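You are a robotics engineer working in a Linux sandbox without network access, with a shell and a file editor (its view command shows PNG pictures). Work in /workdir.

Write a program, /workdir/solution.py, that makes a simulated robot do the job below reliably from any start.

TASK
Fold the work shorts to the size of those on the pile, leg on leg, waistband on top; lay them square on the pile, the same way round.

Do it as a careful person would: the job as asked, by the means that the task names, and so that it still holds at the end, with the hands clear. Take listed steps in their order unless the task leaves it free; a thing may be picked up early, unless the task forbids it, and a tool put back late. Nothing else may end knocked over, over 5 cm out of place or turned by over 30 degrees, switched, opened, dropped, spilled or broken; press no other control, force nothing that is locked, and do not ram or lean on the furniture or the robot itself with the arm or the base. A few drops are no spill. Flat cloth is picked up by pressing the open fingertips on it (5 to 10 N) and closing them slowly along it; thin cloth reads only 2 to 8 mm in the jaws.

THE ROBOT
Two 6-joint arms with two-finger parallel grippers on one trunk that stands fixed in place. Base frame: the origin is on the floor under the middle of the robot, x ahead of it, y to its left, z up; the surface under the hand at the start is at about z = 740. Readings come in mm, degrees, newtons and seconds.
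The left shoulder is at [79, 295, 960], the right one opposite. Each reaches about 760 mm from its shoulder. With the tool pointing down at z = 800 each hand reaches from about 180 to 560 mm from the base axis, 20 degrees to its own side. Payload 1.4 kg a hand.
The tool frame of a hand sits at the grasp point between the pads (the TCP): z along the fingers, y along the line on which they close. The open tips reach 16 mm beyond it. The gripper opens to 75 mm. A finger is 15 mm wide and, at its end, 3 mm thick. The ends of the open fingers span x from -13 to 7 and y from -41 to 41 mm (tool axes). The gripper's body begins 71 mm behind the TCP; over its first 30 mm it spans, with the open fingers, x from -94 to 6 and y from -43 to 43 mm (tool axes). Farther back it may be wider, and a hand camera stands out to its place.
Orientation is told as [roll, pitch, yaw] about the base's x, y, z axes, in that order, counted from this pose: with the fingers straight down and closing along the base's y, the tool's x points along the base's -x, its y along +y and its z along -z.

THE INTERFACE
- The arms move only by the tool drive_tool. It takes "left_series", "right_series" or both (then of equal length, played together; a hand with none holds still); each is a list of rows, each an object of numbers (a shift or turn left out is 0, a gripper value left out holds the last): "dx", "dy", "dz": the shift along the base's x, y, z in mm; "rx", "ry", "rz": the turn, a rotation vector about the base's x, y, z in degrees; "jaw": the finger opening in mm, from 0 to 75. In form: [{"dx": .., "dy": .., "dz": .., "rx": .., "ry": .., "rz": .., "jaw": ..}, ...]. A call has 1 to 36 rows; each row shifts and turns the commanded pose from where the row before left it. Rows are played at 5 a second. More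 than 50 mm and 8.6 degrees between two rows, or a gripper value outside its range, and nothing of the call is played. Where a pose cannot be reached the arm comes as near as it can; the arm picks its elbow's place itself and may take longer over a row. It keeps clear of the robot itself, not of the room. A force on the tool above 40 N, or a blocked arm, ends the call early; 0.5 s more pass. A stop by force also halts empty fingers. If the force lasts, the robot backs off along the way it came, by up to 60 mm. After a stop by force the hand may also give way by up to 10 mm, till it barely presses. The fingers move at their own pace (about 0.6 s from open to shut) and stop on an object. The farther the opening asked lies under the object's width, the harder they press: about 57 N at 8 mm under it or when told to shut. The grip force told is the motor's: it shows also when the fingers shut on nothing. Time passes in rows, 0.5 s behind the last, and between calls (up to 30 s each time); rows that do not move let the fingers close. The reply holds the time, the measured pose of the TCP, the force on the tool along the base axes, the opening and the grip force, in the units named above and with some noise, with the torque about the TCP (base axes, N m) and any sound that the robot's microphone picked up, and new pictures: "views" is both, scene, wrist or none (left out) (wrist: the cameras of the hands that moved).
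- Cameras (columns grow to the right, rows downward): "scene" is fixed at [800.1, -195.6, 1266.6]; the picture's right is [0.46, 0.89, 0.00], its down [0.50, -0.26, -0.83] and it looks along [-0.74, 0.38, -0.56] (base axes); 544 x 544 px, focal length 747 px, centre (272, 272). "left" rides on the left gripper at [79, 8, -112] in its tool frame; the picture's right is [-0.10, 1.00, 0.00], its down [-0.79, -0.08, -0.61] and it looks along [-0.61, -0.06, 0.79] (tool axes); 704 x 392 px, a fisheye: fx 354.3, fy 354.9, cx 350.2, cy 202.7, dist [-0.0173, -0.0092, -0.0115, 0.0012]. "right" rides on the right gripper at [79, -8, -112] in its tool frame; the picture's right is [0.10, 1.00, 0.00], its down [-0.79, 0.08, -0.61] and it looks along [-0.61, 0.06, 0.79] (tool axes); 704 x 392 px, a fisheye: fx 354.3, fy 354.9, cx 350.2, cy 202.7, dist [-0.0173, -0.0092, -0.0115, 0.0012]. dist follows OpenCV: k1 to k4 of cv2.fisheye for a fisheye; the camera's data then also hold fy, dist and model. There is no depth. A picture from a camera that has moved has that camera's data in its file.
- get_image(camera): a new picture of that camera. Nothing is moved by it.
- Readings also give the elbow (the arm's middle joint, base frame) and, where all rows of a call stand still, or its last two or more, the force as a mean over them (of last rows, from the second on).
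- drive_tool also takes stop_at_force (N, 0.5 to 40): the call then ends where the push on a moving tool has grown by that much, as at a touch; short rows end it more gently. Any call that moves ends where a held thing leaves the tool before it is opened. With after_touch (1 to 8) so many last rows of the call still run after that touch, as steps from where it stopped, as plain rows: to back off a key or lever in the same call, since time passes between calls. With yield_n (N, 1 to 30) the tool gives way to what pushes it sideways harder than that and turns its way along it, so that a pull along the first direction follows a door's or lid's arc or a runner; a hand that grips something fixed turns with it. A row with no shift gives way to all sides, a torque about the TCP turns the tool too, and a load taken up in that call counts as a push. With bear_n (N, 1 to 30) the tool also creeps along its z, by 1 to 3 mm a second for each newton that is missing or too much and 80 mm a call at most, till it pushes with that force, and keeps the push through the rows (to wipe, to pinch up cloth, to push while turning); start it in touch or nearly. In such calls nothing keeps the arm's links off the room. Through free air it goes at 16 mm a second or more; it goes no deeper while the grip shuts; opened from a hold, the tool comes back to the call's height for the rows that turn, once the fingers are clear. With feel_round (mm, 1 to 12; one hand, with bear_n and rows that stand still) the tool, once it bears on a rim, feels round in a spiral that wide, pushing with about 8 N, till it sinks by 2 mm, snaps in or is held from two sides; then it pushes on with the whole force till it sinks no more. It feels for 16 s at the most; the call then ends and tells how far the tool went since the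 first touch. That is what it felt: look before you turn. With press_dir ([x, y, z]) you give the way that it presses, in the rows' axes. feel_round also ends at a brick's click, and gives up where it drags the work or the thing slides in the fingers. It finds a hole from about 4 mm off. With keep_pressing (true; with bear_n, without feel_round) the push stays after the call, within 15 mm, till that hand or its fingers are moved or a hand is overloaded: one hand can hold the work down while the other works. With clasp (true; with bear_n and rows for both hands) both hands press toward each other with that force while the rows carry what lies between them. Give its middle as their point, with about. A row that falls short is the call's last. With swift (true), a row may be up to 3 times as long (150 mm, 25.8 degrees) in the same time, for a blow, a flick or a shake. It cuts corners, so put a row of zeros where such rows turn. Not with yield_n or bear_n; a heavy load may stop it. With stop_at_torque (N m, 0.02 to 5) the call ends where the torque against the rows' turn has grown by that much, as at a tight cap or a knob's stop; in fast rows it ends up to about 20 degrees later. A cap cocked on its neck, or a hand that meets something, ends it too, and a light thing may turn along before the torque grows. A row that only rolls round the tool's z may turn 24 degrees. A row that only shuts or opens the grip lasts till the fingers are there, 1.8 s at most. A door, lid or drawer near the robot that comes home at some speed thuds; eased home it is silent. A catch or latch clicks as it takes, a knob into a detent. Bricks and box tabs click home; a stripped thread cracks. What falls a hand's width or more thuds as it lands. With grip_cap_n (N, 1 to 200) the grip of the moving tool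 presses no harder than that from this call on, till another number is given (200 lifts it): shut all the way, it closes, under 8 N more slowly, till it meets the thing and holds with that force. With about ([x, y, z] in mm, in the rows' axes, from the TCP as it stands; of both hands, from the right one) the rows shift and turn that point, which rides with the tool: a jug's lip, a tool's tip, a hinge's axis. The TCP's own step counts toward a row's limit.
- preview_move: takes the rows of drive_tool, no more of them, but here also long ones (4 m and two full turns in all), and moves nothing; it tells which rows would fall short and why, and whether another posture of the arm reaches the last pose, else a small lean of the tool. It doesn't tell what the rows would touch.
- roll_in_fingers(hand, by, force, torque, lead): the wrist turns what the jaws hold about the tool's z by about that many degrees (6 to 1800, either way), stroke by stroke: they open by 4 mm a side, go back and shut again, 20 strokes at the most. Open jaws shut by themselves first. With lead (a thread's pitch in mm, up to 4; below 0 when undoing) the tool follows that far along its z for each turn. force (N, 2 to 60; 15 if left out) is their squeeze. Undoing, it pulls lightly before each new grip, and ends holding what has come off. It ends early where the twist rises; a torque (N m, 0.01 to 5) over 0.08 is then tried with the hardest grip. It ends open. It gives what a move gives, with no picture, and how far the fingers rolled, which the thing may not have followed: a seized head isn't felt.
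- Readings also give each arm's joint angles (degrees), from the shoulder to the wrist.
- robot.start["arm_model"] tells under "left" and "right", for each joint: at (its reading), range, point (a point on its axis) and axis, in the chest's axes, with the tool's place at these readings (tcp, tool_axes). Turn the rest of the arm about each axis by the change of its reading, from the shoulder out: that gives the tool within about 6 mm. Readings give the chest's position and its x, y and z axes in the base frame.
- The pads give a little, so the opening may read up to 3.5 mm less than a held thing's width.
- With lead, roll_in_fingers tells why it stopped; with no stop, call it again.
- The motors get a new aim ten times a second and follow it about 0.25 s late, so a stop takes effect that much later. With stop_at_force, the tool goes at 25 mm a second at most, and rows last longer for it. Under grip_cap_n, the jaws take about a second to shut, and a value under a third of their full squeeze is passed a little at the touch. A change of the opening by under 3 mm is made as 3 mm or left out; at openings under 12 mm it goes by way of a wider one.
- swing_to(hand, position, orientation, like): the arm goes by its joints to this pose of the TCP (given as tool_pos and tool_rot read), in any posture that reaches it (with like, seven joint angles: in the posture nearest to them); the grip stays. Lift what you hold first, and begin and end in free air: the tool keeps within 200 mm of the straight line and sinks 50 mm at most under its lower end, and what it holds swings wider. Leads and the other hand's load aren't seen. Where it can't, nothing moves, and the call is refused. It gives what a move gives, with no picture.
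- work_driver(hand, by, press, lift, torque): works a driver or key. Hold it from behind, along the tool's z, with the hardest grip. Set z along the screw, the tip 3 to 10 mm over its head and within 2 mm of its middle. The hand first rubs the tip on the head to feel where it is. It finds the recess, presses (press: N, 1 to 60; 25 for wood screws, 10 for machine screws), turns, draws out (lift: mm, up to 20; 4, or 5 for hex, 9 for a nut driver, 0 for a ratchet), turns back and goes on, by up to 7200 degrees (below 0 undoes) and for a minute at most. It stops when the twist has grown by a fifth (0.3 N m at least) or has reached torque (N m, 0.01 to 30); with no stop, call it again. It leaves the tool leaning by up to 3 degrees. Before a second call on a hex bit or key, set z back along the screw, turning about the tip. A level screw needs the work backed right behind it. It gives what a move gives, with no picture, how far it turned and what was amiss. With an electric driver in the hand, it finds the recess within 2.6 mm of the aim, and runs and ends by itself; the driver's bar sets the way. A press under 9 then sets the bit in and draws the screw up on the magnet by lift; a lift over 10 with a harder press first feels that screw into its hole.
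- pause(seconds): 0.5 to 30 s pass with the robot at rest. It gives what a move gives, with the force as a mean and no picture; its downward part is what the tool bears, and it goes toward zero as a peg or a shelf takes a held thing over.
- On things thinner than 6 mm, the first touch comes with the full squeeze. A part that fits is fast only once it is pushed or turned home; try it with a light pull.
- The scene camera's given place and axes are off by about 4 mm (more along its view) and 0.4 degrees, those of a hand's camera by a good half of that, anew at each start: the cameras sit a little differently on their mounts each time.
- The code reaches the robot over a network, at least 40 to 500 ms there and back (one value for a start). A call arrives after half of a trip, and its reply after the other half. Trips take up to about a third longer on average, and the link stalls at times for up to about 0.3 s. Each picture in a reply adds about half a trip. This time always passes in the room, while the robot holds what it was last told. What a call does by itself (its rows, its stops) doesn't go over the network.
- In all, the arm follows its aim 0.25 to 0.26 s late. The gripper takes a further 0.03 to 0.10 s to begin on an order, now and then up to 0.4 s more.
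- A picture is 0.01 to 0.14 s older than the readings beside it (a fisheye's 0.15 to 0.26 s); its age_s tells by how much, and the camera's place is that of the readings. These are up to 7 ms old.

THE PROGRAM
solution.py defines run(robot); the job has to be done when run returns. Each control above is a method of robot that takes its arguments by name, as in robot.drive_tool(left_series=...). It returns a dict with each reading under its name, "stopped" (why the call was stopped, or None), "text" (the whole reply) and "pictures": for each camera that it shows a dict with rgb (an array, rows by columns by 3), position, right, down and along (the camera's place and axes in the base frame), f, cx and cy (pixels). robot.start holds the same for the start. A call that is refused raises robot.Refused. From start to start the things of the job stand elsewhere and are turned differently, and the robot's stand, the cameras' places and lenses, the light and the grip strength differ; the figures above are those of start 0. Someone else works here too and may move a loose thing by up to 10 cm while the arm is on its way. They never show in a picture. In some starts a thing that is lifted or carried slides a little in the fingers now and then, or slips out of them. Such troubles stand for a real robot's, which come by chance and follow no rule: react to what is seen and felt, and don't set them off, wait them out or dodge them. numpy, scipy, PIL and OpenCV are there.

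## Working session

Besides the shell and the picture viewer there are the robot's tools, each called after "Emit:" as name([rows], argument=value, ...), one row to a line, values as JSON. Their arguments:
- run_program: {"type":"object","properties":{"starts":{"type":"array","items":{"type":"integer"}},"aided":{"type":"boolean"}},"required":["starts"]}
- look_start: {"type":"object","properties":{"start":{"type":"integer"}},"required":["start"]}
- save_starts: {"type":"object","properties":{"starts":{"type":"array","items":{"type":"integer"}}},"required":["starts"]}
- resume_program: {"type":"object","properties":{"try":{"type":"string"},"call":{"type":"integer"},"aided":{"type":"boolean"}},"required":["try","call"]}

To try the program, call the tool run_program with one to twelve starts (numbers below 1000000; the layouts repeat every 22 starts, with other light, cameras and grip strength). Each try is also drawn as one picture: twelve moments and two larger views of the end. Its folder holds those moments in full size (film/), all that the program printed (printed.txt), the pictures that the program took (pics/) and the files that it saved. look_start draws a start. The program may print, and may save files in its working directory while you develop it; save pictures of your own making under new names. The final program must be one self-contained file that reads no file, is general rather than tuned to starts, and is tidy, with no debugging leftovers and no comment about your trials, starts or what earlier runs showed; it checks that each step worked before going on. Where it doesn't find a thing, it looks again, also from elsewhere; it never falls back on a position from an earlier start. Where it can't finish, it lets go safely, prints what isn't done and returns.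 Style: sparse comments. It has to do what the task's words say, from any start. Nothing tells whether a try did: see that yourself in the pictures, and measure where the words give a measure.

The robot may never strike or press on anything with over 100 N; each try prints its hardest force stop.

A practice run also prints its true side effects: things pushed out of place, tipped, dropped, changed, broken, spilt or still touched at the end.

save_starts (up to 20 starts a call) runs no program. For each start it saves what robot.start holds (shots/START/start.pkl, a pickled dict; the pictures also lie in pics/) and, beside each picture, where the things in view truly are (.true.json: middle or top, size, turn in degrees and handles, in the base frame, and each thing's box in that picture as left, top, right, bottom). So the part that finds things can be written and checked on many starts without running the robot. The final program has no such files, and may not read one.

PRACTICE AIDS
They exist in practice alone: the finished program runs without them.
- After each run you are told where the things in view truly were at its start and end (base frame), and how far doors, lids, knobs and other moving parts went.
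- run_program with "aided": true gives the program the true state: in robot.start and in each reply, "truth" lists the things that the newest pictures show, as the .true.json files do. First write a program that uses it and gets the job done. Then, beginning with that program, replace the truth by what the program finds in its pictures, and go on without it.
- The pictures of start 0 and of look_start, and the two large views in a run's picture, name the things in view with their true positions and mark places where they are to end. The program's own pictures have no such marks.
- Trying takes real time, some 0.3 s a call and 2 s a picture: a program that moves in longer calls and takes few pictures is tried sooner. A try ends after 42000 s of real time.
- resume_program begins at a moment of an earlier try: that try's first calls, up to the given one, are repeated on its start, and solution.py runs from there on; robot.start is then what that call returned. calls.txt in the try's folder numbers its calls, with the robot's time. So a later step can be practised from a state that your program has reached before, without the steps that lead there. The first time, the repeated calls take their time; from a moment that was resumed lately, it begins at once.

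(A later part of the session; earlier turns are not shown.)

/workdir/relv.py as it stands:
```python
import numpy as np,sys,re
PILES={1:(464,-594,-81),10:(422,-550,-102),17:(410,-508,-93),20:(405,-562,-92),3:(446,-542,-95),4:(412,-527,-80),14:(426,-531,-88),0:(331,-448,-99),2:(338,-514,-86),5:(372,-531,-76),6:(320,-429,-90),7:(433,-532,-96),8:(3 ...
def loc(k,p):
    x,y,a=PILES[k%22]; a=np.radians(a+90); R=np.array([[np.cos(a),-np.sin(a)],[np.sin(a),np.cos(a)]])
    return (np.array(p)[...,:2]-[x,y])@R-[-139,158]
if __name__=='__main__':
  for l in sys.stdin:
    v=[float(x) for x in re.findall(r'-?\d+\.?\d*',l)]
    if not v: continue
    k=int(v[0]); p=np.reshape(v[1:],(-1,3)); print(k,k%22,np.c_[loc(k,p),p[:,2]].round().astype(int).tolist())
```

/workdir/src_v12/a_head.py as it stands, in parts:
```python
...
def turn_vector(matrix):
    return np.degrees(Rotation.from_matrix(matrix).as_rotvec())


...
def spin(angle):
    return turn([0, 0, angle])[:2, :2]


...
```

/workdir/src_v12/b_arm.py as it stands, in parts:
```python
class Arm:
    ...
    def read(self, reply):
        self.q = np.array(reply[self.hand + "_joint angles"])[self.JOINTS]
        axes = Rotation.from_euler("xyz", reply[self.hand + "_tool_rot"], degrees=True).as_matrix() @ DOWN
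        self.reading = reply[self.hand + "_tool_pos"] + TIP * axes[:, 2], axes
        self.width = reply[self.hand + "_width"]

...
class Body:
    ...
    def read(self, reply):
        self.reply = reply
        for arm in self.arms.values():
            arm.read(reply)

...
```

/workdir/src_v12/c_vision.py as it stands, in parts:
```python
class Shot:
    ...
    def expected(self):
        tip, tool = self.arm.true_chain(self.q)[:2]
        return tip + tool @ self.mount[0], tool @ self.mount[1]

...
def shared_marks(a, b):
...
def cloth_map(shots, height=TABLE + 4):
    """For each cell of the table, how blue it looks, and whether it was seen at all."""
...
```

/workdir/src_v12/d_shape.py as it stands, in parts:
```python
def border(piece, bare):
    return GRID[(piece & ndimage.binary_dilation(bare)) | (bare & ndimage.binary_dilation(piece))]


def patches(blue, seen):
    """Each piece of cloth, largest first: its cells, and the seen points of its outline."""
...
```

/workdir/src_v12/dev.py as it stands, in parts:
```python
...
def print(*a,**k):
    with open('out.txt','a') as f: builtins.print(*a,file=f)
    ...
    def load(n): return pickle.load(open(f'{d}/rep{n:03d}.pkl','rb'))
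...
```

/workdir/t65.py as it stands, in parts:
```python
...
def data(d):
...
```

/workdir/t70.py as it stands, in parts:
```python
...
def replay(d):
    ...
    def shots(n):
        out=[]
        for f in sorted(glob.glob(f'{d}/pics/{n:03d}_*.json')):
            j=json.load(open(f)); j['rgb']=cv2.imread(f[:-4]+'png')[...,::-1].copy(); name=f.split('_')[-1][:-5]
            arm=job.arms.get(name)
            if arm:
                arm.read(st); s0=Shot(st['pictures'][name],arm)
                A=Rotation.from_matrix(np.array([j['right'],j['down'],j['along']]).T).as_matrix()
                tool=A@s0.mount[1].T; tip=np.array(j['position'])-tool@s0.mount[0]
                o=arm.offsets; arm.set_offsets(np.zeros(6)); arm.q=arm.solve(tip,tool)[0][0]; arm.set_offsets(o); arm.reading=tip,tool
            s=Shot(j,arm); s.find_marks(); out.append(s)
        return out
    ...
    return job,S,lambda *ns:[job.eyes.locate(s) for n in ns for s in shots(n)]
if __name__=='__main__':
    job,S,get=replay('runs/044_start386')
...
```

```bash
cd /workdir && cp solution.py solution_045.py && cp -r src src_v13 && python3 relv.py <<'EOF'
396 [[390.0, -613.0, 782.0], [370.0, -604.0, 772.0], [456.0, -498.0, 792.0], [454.0, -497.0, 777.0]] [473.0, -315.0, 778.0] [319.0, -428.0, 782.0]
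398 [[421.0, -652.0, 785.0], [408.0, -658.0, 772.0], [476.0, -530.0, 796.0], [479.0, -532.0, 773.0]] [455.0, -355.0, 776.0] [322.0, -500.0, 782.0]
399 [[502.0, -687.0, 759.0], [488.0, -692.0, 773.0], [576.0, -568.0, 800.0], [579.0, -582.0, 774.0]] [589.0, -401.0, 775.0] [436.0, -519.0, 781.0]
400 [[517.0, -665.0, 760.0], [497.0, -681.0, 769.0], [554.0, -530.0, 792.0], [555.0, -528.0, 777.0]] [508.0, -353.0, 782.0] [402.0, -513.0, 781.0]
401 [[493.0, -646.0, 766.0], [460.0, -680.0, 766.0], [513.0, -525.0, 793.0], [509.0, -512.0, 775.0]] [462.0, -350.0, 791.0] [359.0, -512.0, 781.0]
404 [[459.0, -658.0, 775.0], [436.0, -675.0, 772.0], [502.0, -531.0, 792.0], [502.0, -526.0, 776.0]] [485.0, -348.0, 789.0] [358.0, -491.0, 781.0]
405 [[495.0, -758.0, 784.0], [489.0, -754.0, 773.0], [573.0, -633.0, 795.0], [578.0, -626.0, 775.0]] [578.0, -444.0, 785.0] [426.0, -579.0, 781.0]
406 [[463.0, -714.0, 771.0], [455.0, -691.0, 773.0], [544.0, -598.0, 792.0], [543.0, -601.0, 777.0]] [579.0, -422.0, 777.0] [415.0, -520.0, 782.0]
407 [[562.0, -710.0, 776.0], [527.0, -731.0, 769.0], [597.0, -590.0, 801.0], [592.0, -574.0, 775.0]] [556.0, -412.0, 795.0] [439.0, -570.0, 782.0]
408 [[429.0, -602.0, 778.0], [389.0, -616.0, 773.0], [499.0, -489.0, 793.0], [508.0, -460.0, 776.0]] [502.0, -304.0, 800.0] [354.0, -429.0, 781.0]
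417 [[495.0, -700.0, 767.0], [478.0, -692.0, 772.0], [533.0, -568.0, 793.0], [531.0, -565.0, 775.0]] [510.0, -390.0, 778.0] [385.0, -535.0, 782.0]
430 [[408.0, -627.0, 761.0], [379.0, -617.0, 764.0], [497.0, -486.0, 792.0], [502.0, -500.0, 775.0]] [504.0, -314.0, 775.0] [350.0, -442.0, 781.0]
EOF
python3 ends3.py runs/045_*
```

```text
396 0 [[223, -312, 782], [202, -306, 772], [270, -188, 792], [268, -187, 777], [258, -4, 778], [124, -140, 782]]
398 2 [[212, -301, 785], [199, -307, 772], [276, -184, 796], [278, -186, 773], [267, -8, 776], [124, -143, 782]]
399 3 [[207, -298, 759], [194, -304, 773], [271, -173, 800], [275, -186, 774], [269, -5, 775], [127, -136, 781]]
400 4 [[218, -312, 760], [196, -324, 769], [278, -186, 792], [280, -184, 777], [264, -3, 782], [132, -142, 781]]
401 5 [[229, -299, 766], [188, -324, 766], [277, -186, 793], [277, -173, 775], [270, -4, 791], [131, -136, 781]]
404 8 [[216, -311, 775], [191, -326, 772], [267, -187, 792], [268, -182, 776], [263, -3, 789], [126, -137, 781]]
405 9 [[205, -312, 784], [199, -308, 773], [276, -183, 795], [281, -176, 775], [272, 6, 785], [127, -137, 781]]
406 10 [[213, -310, 771], [201, -289, 773], [268, -180, 792], [268, -183, 777], [266, 0, 777], [126, -130, 782]]
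407 11 [[218, -304, 776], [179, -318, 769], [275, -193, 801], [273, -176, 775], [269, -10, 795], [124, -143, 782]]
408 12 [[217, -300, 778], [178, -317, 773], [279, -182, 793], [286, -153, 776], [269, 2, 800], [130, -133, 781]]
417 21 [[217, -312, 767], [202, -302, 772], [273, -187, 793], [272, -184, 775], [275, -8, 778], [131, -134, 782]]
430 12 [[198, -326, 761], [168, -318, 764], [277, -179, 792], [283, -193, 775], [272, -7, 775], [127, -146, 781]]
```

View /workdir/tmp/a.png

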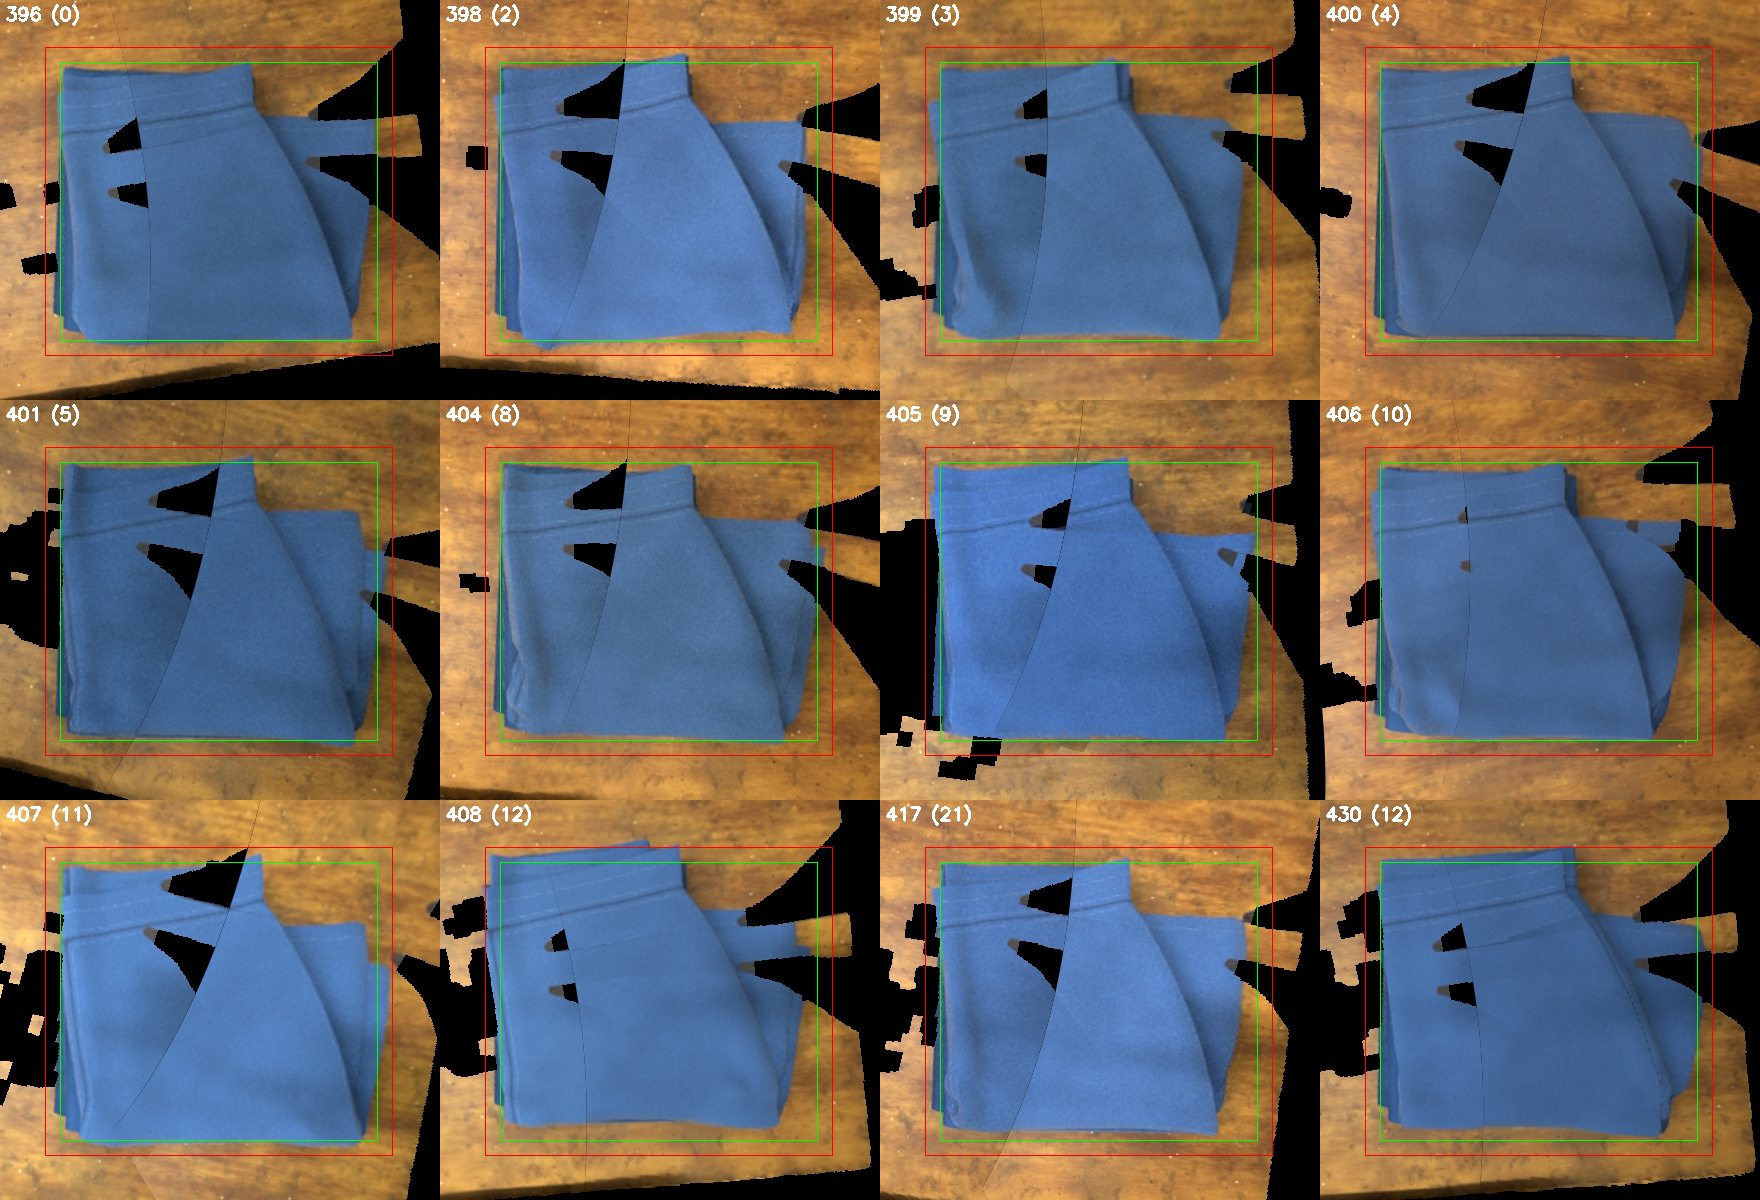

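```bash
cd /workdir && ls runs/045_start396/pics | grep png | tr '\n' ' '; python3 - <<'EOF'
import cv2,glob,numpy as np
fs=sorted(glob.glob('/workdir/runs/045_start396/pics/*_scene.png'))[:15]
ims=[]
for f in fs:
    im=cv2.resize(cv2.imread(f),(360,360)); cv2.putText(im,f[-13:-10],(5,20),0,.7,(0,255,255),2); ims.append(im)
while len(ims)%5: ims.append(0*ims[0])
cv2.imwrite('/workdir/tmp/b.png',np.vstack([np.hstack(ims[i:i+5]) for i in range(0,len(ims),5)]))
EOF
```

```text
000_left.png 000_right.png 000_scene.png 001_left.png 001_right.png 002_left.png 002_right.png 002_scene.png 003_left.png 003_right.png 007_right.png 007_scene.png 020_left.png 020_right.png 020_scene.png 021_left.png 021_right.png 021_scene.png 024_right.png 024_scene.png 052_left.png 052_right.png 052_scene.png 053_left.png 053_right.png 053_scene.png 054_right.png 054_scene.png 055_right.png 055_scene.png 057_left.png 057_right.png 057_scene.png 059_left.png 059_right.png 059_scene.png 060_left.png 060_right.png 060_scene.png 061_right.png 061_scene.png 062_right.png 062_scene.png 064_left.png 064_right.png 064_scene.png 072_left.png 072_right.png 081_left.png 084_left.png 086_left.png 092_right.png 092_scene.png 093_right.png 093_scene.png 
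```

View /workdir/tmp/b.png

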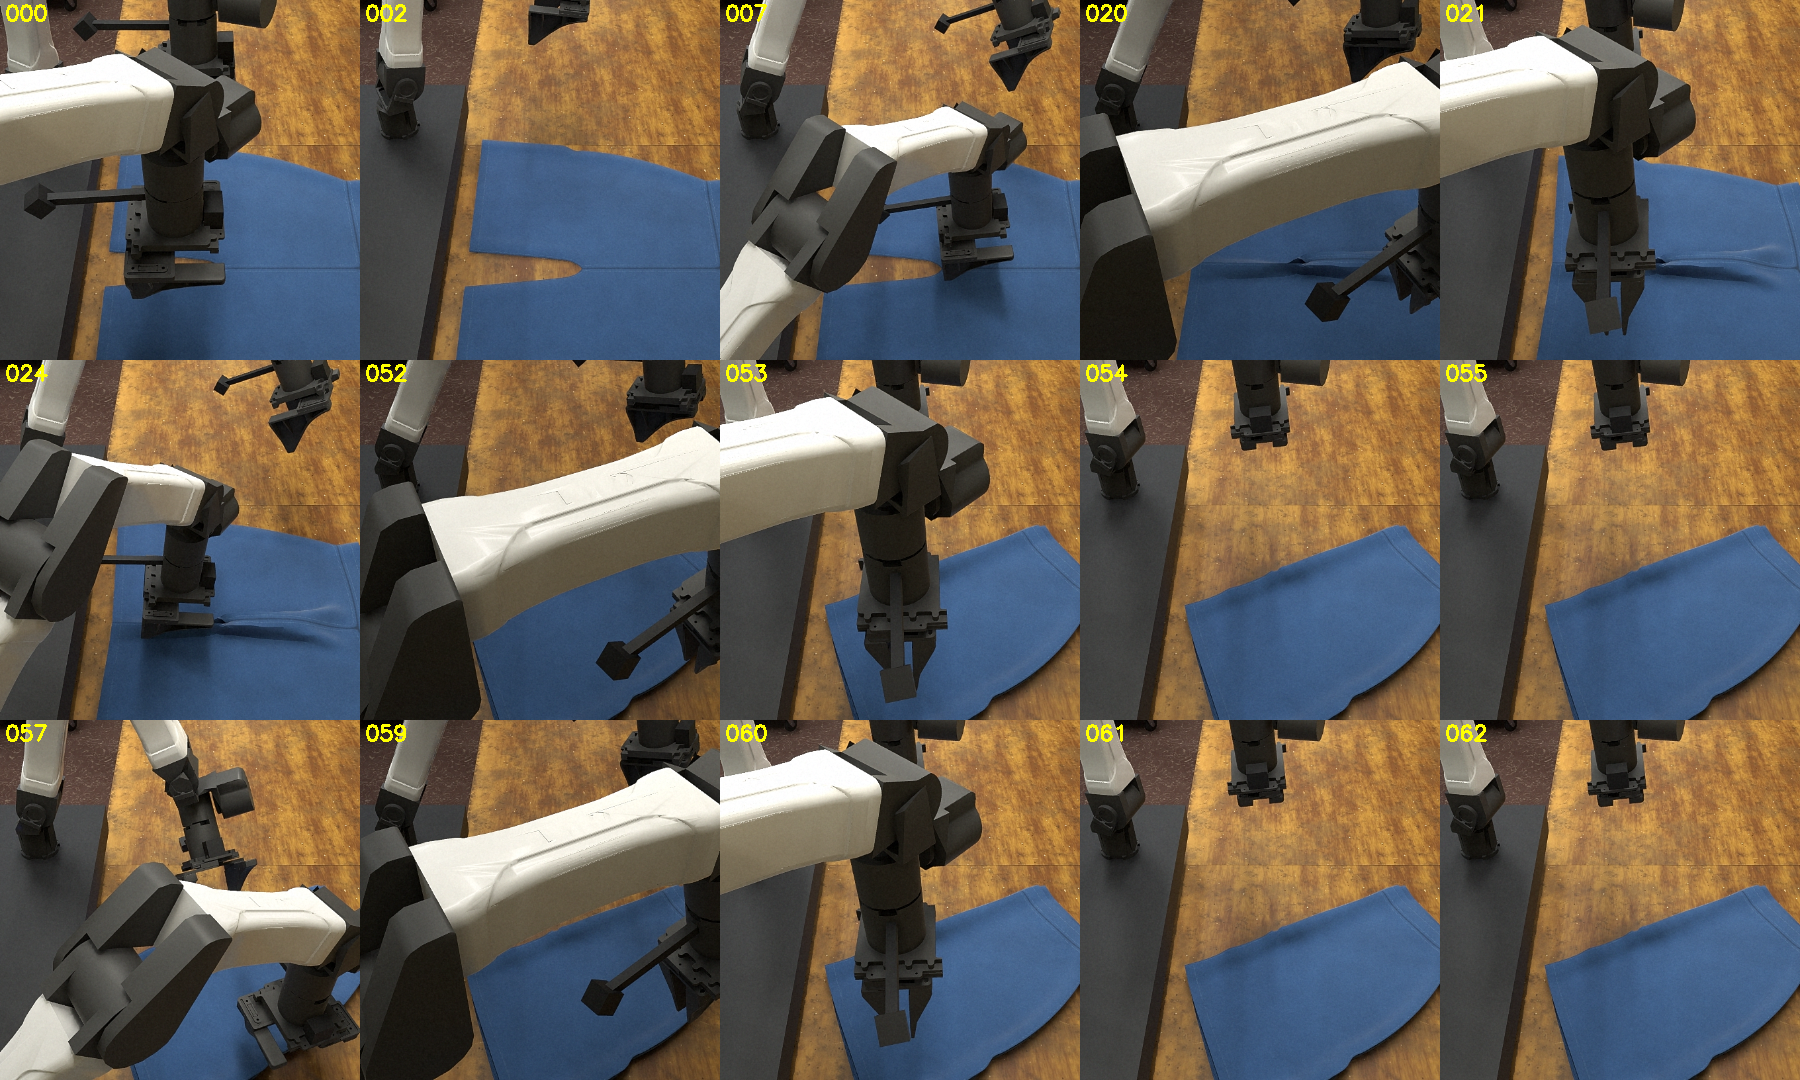

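```bash
cd /workdir && cat > t72.py <<'EOF'
import sys,os
from multiprocessing import Pool
exec(open('t70.py').read().split("if __name__")[0])
def kinds(d):
    K={}
    for f in glob.glob(d+'/pics/*.png'):
        b=f.split('/')[-1]; K.setdefault(int(b[:3]),[]).append(b[4])
    return {n:''.join(sorted(v)) for n,v in sorted(K.items())}
def one(d):
    job,S,get=replay(d); K=kinds(d); out=[]
    rim=patches(*cloth_map(S))[0][1]; prev=None; data=[]
    for n,k in K.items():
        if n<4 or 's' not in k: continue
        z=min(json.load(open(f))['position'][2] for f in glob.glob(f'{d}/pics/{n:03d}_*.json'))
        if z<960:
            sh=get(n); blue,seen=cloth_map(sh); b=border(blue>0,seen&(blue<=0))
            away=cKDTree(rim).query(b)[0]; a=away[away<110]
            out.append(f'{n}{k}:{len(a)},{np.percentile(a,45) if len(a) else 0:.1f}')
            data.append((n,rim,b,blue.astype(np.float16),seen,last))
        elif k=='lrs':
            if prev==n-1:
                last=cloth_map(get(prev,n)); rim=patches(*last)[0][1]; last=last[0].astype(np.float16),last[1]
            prev=n
        if not data and n<12: pass
    pickle.dump(data,open('tmp/app_'+d.split('start')[1]+'.pkl','wb'))
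    return d+' '+' '.join(out)
_one=one
if __name__=='__main__':
    for l in Pool(4).imap(one,sys.argv[1:]): print(l,flush=True)
EOF
sed -i 's/    rim=patches(\*cloth_map(S))\[0\]\[1\]; prev=None; data=\[\]/    last=cloth_map(S); rim=patches(*last)[0][1]; prev=None; data=[]/' t72.py
time python3 t72.py runs/044_* runs/045_*
```

```text
runs/044_start375 8ls:1267,0.0 26rs:1144,0.0 43rs:1210,0.0 75lrs:909,2.0
runs/044_start380 7rs:1552,0.0 25rs:1567,0.0 58lrs:1008,0.0
runs/044_start381 7rs:1444,0.0 25rs:1360,0.0 59lrs:967,2.0
runs/044_start386 7rs:1266,0.0 24rs:1349,2.0
runs/044_start387 7rs:1465,0.0 25rs:1411,0.0 59lrs:1008,0.0
runs/044_start388 7rs:1431,0.0 25rs:1303,0.0 58lrs:1043,2.0 78lrs:971,2.0
runs/044_start389 7rs:1178,0.0 25rs:1344,0.0 58lrs:931,0.0
runs/044_start390 7rs:1567,0.0 25rs:1667,2.0 58lrs:990,0.0
runs/044_start391 7ls:1093,2.0 25rs:1267,0.0 43rs:1503,2.0 74lrs:1058,2.8
runs/044_start392 7ls:1601,0.0 25rs:1278,0.0 43rs:1210,0.0 75lrs:710,0.0
runs/044_start393 7rs:1261,0.0 25rs:1300,0.0 57lrs:739,0.0
runs/044_start394 7rs:1403,0.0 25rs:1242,0.0 58lrs:977,0.0
runs/045_start396 7rs:1094,0.0 24rs:1219,0.0 57lrs:1101,13.4 64lrs:1167,10.8
runs/045_start398 8rs:1359,0.0 26rs:1382,2.0 59lrs:877,2.8
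runs/045_start399 7rs:1411,0.0 24rs:1612,2.0 57lrs:971,2.0
runs/045_start400 8rs:845,0.0 26rs:1354,2.0 60lrs:696,0.0
runs/045_start401 7rs:1182,0.0 25rs:1387,0.0 59lrs:982,0.0
runs/045_start404 7rs:1437,0.0 25rs:1593,0.0 58lrs:1108,0.0
runs/045_start405 7ls:1216,0.0 25rs:908,0.0 43rs:1061,0.0 75lrs:824,0.0
runs/045_start406 8rs:1225,0.0 26rs:1214,2.0 59lrs:731,4.0
runs/045_start407 7ls:1396,0.0 25rs:1086,0.0 43rs:1376,0.0 75lrs:994,2.0
runs/045_start408 7rs:1332,2.0 25rs:1697,2.0 59lrs:1036,2.0
runs/045_start417 7rs:1313,0.0 25rs:1527,0.0 59lrs:842,4.0
runs/045_start430 7rs:1392,0.0 25rs:1169,0.0 57lrs:980,0.0
real	5m59.115s
user	10m3.846s
sys	1m43.848s
```

```bash
cd /workdir && python3 - <<'EOF'
import pickle,cv2,numpy as np
D=pickle.load(open('tmp/app_396.pkl','rb'))
def show(blue,seen):
    im=np.zeros(blue.shape+(3,),np.uint8); im[seen]=(40,120,180); im[blue>0]=(200,100,40)
    return cv2.resize(im[::-1,::-1][:,50:620],None,fx=1.23,fy=1.23,interpolation=0)
n,rim,b,blue,seen,last=D[2]
top=np.hstack([show(*last),show(blue,seen)])
bot=np.hstack([cv2.imread(f'runs/045_start396/pics/057_{c}.png') for c in('left','right')])
w=min(top.shape[1],bot.shape[1])
cv2.imwrite('tmp/b.png',np.vstack([top[:,:w],bot[:,:w]]))
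EOF
```

```text
(no output)
```

View /workdir/tmp/b.png

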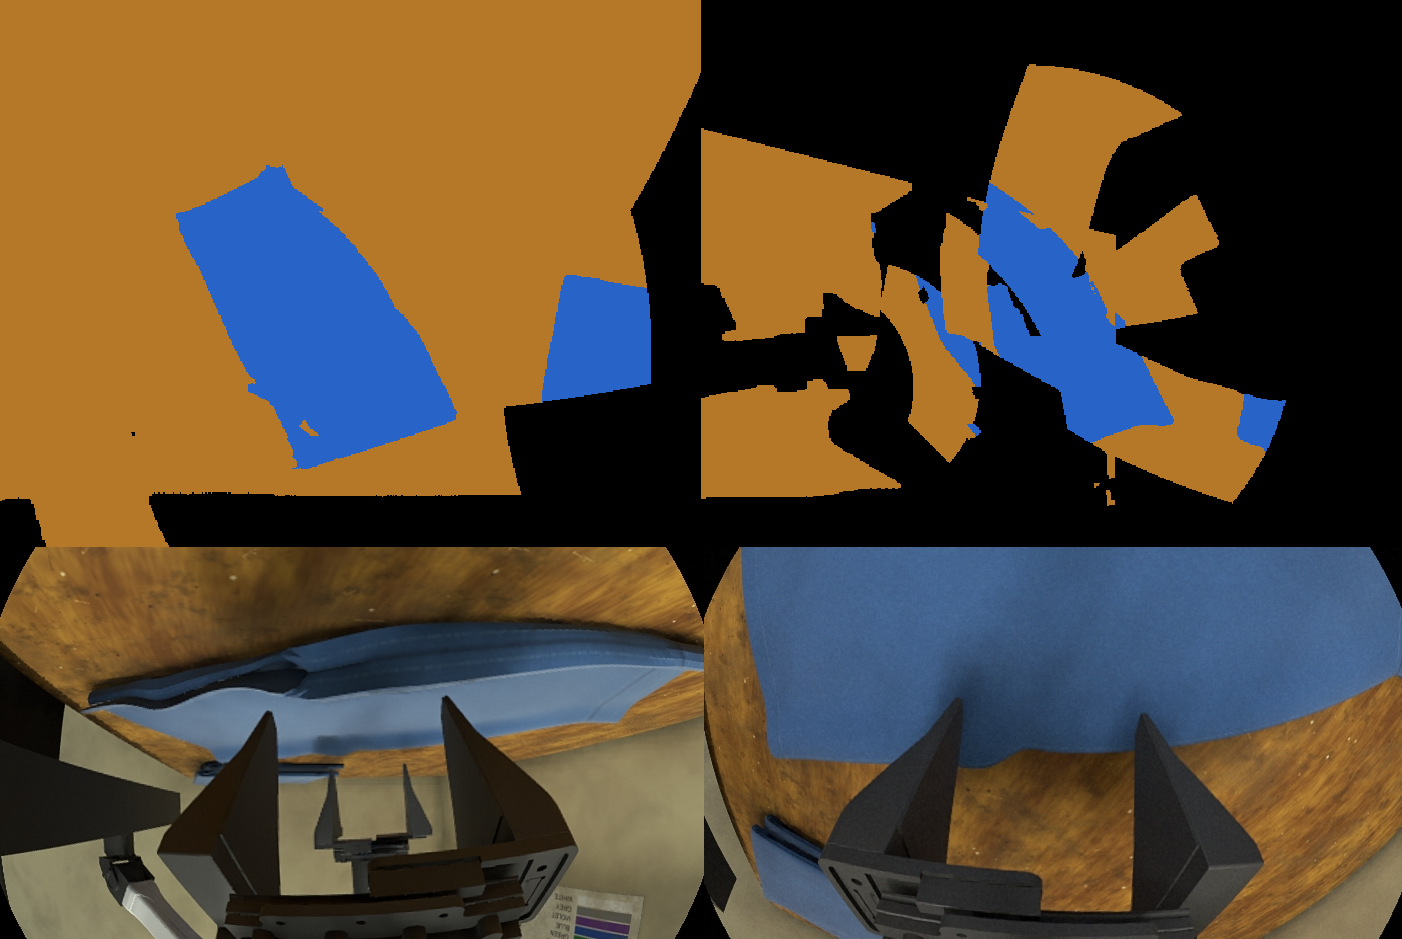

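```bash
cd /workdir && cat > t73.py <<'EOF'
import glob,pickle
exec(''.join(open(f).read() for f in sorted(glob.glob('src/[a-e]_*.py'))))
rng=np.random.default_rng(0)
res={}
for f in sorted(glob.glob('tmp/app_*.pkl')):
    line=f[8:11]
    for n,rim,b,blue,seen,last in pickle.load(open(f,'rb')):
        blue=blue.astype(np.float32); tree=cKDTree(rim); line+=f' | {n}'
        for th in (0,-.35,-.5):
            b=border(blue>0,seen&(blue<=0)&(ndimage.minimum_filter(blue,7)<=th))
            def sc(s):
                a=tree.query(b+s)[0]; a=a[a<110]; return len(a),(np.percentile(a,45) if len(a)>150 else 0)
            line+=' %d,%.0f'%sc(0)
            for r in (25,50,90): res.setdefault((th,r),[]).extend(sc(spin(a)@[r,0])[1]>12 for a in range(0,360,30))
    print(line)
print({k:round(np.mean(v),2) for k,v in res.items()})
EOF
python3 t73.py
```

```text
375 | 8 1267,0 1267,0 1267,0 | 26 1144,0 1123,0 1059,0 | 43 1210,0 1184,0 1173,0 | 75 909,2 753,2 694,2
380 | 7 1552,0 1552,0 1551,0 | 25 1567,0 1519,0 1436,0 | 58 1008,0 1008,0 1008,0
381 | 7 1444,0 1444,0 1444,0 | 25 1360,0 1299,0 1175,0 | 59 967,2 967,2 967,2
386 | 7 1266,0 1266,0 1258,0 | 24 1349,2 1349,2 1341,2
387 | 7 1465,0 1465,0 1465,0 | 25 1411,0 1411,0 1377,0 | 59 1008,0 1008,0 1004,0
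388 | 7 1431,0 1372,0 1270,0 | 25 1303,0 1303,0 1303,0 | 58 1043,2 887,2 770,3 | 78 971,2 894,0 850,2
389 | 7 1178,0 1178,0 1178,0 | 25 1344,0 1344,0 1226,0 | 58 931,0 931,0 923,0
390 | 7 1567,0 1567,0 1567,0 | 25 1667,2 1667,2 1667,2 | 58 990,0 990,0 988,0
391 | 7 1093,2 1033,2 915,2 | 25 1267,0 1128,0 728,0 | 43 1503,2 1381,2 847,2 | 74 1058,3 1027,3 756,4
392 | 7 1601,0 1579,0 1579,0 | 25 1278,0 1268,0 1182,0 | 43 1210,0 1177,0 1115,0 | 75 710,0 704,0 699,0
393 | 7 1261,0 1261,0 1261,0 | 25 1300,0 1272,0 1206,0 | 57 739,0 739,0 739,0
394 | 7 1403,0 1403,0 1403,0 | 25 1242,0 1242,0 1242,0 | 58 977,0 977,0 977,0
396 | 7 1094,0 855,0 853,0 | 24 1219,0 1179,0 1175,0 | 57 1101,13 811,13 747,13 | 64 1167,11 820,9 752,8
398 | 8 1359,0 1359,0 1359,0 | 26 1382,2 1382,2 1330,2 | 59 877,3 852,3 848,3
399 | 7 1411,0 1411,0 1395,0 | 24 1612,2 1474,2 1422,2 | 57 971,2 971,2 971,2
400 | 8 845,0 845,0 845,0 | 26 1354,2 1354,2 1354,2 | 60 696,0 696,0 696,0
401 | 7 1182,0 1182,0 1182,0 | 25 1387,0 1387,0 1387,0 | 59 982,0 894,0 894,0
404 | 7 1437,0 1437,0 1437,0 | 25 1593,0 1593,0 1593,0 | 58 1108,0 1108,0 1108,0
405 | 7 1216,0 1192,0 1148,0 | 25 908,0 781,0 756,0 | 43 1061,0 982,0 882,0 | 75 824,0 824,0 824,0
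406 | 8 1225,0 1099,0 1097,0 | 26 1214,2 1187,2 1187,2 | 59 731,4 710,4 708,4
407 | 7 1396,0 1396,0 1396,0 | 25 1086,0 1074,0 1062,0 | 43 1376,0 1369,0 1310,0 | 75 994,2 994,2 994,2
408 | 7 1332,2 1332,2 1330,2 | 25 1697,2 1697,2 1697,2 | 59 1036,2 1034,2 1034,2
417 | 7 1313,0 1313,0 1313,0 | 25 1527,0 1527,0 1523,0 | 59 842,4 825,4 825,4
430 | 7 1392,0 1354,0 1349,0 | 25 1169,0 1169,0 1169,0 | 57 980,0 980,0 980,0
{(0, 25): np.float64(0.77), (0, 50): np.float64(0.93), (0, 90): np.float64(0.97), (-0.35, 25): np.float64(0.76), (-0.35, 50): np.float64(0.92), (-0.35, 90): np.float64(0.97), (-0.5, 25): np.float64(0.76), (-0.5, 50): np.float64(0.93), (-0.5, 90): np.float64(0.97)}
```

```bash
cd /workdir && cat > t74.py <<'EOF'
exec(open('t70.py').read().split("if __name__")[0])
job,S,get=replay('runs/045_start396')
print([a.offsets for a in job.arms.values()],len(job.eyes.anchors),[(s.arm.hand[0] if s.arm else 's') for s in job.eyes.anchors])
def rep(s):
    n=[len(m[0]) for o in job.eyes.anchors if o is not s and (m:=shared_marks(s,o))]
    if s.arm: p,A=s.expected()
    else: p,A=np.array(s.lens['position']),np.array([s.lens[k] for k in('right','down','along')]).T
    return (s.arm.hand[0] if s.arm else 's'),len(s.rays),n,s.place-p,turn_vector(s.axes@A.T)
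for s in S: print(*rep(s))
H=get(52,53); rim=patches(*cloth_map(H))[0][1]
im=np.zeros((750,900,3),np.uint8)
for x,y in rim: im[int(850-x),int(500-y)]=255
for n in (52,53,54,55,57,64):
  for s,c in zip(get(n),[(0,0,255),(0,255,0),(255,120,0)]):
    blue,seen=cloth_map([s]); b=border(blue>0,seen&(blue<=0)); a=cKDTree(rim).query(b)[0]; a=a[a<110]
    print(n,*rep(s),len(a),np.percentile(a,45) if len(a) else 0)
    if n==57:
        for x,y in b:
            if y>-399: im[int(850-x),int(500-y)]=c
cv2.imwrite('tmp/b.png',cv2.dilate(im,np.ones((2,2))))
EOF
python3 t74.py
```

```text
[array([ 0.4, -0.1, -1.1, -2.9, -1.5, -1.2]), array([-0.1,  0.1, -0.1, -2.3, -0.7,  1.3])] 10 ['l', 'r', 's', 'l', 'r', 'l', 'r', 's', 'l', 'r']
l 1500 [36, 33, 35, 40, 36, 14, 36, 37] [ 2.6 -1.6  3.2] [-0.1 -0.2 -0.6]
r 1500 [40, 39, 31, 39, 40, 13, 27, 22] [ 2.1  1.8 -4. ] [-0.3 -0.1  0.6]
s 321 [13, 16, 34] [ 0.3 -1.   1.2] [ 0.1 -0.2 -0.1]
l 1500 [33, 36, 13, 36, 31, 40, 15, 40, 35] [-4.8 -1.4  2.8] [0.3 0.6 0.2]
r 1500 [34, 38, 36, 31, 34, 40, 38] [-1.5  3.5 -1. ] [-0.1  0.4 -0.5]
l 1500 [36, 39, 19, 31, 32, 14, 30, 31, 32] [ 2.1 -3.7  1.1] [-0.5 -1.1 -0.1]
r 1500 [32, 36, 40, 33, 13, 22, 27] [ 2.1  1.3 -1.8] [ 0.5 -1.   0.1]
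s 253 [13, 11, 35, 13, 27, 15] [-0.4 -1.3  1.1] [ 0.1 -0.2 -0.1]
l 1412 [36, 26, 36, 38, 30, 21, 16, 37] [-1.3  1.8  2.7] [0.3 0.1 0.3]
r 1500 [37, 21, 39, 37, 33, 30, 8, 38] [-1.2  0.5 -0.5] [-0.1  0.2 -0.1]
52 l 1500 [39, 33, 14, 40, 37, 38, 29, 21, 39, 39] [ 2.3 -2.1 -0.2] [-0.3 -1.5  0.6] 734 2.0
52 r 1500 [36, 32, 40, 37, 39, 28, 34, 37] [ 0.1  4.8 -3.2] [ 0.2 -0.  -0. ] 791 4.47213595499958
52 s 92 [] [0. 0. 0.] [-0.  0.  0.] 658 5.656854249492381
53 l 1500 [39, 27, 25, 40, 36, 31, 31, 28, 39, 39] [-1.  -0.6  2.7] [-0.2  0.2 -0. ] 809 0.0
53 r 1500 [35, 29, 37, 36, 22, 31, 38, 37] [-0.   1.6 -2.4] [-0.1  0.3  0.1] 977 0.0
53 s 559 [37, 13, 15, 38] [-0.2 -1.1  0.9] [ 0.1 -0.2 -0.1] 774 2.0
54 r 1500 [30, 34, 37, 38, 29, 37, 40, 38] [-1.4  1.6 -0.9] [-0.4 -1.3  1.8] 0 0
54 s 471 [34, 13, 13, 32] [ 0.2 -1.2  1. ] [ 0.1 -0.2 -0.1] 920 2.0
55 r 1444 [13, 36, 33, 38, 35, 29] [1.5 2.4 1.2] [ 0.4 -0.8  0.2] 0 0
55 s 500 [34, 14, 12, 37] [-0.3 -0.7  1.5] [ 0.1 -0.2 -0.1] 920 2.0
57 l 1092 [] [0. 0. 0.] [0. 0. 0.] 160 14.422205101855956
57 r 1500 [39, 13, 28, 36, 8, 32, 40] [ 0.9 -4.4 -5.6] [-0.7  0.8  0.8] 487 11.313708498984761
57 s 276 [27, 14, 12, 30] [ 0.1 -0.9  1. ] [ 0.1 -0.1 -0.1] 220 17.580791841337437
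64 l 912 [] [0. 0. 0.] [0. 0. 0.] 171 2.0
64 r 1500 [26, 20, 35, 37, 14, 9, 38, 33] [ 2.9 -2.4 -5.3] [-0.4  0.3  0.4] 498 11.313708498984761
64 s 246 [26, 11, 11, 28] [ 0.3 -0.3  0.7] [ 0.1 -0.2 -0.1] 222 21.01848980792781
```

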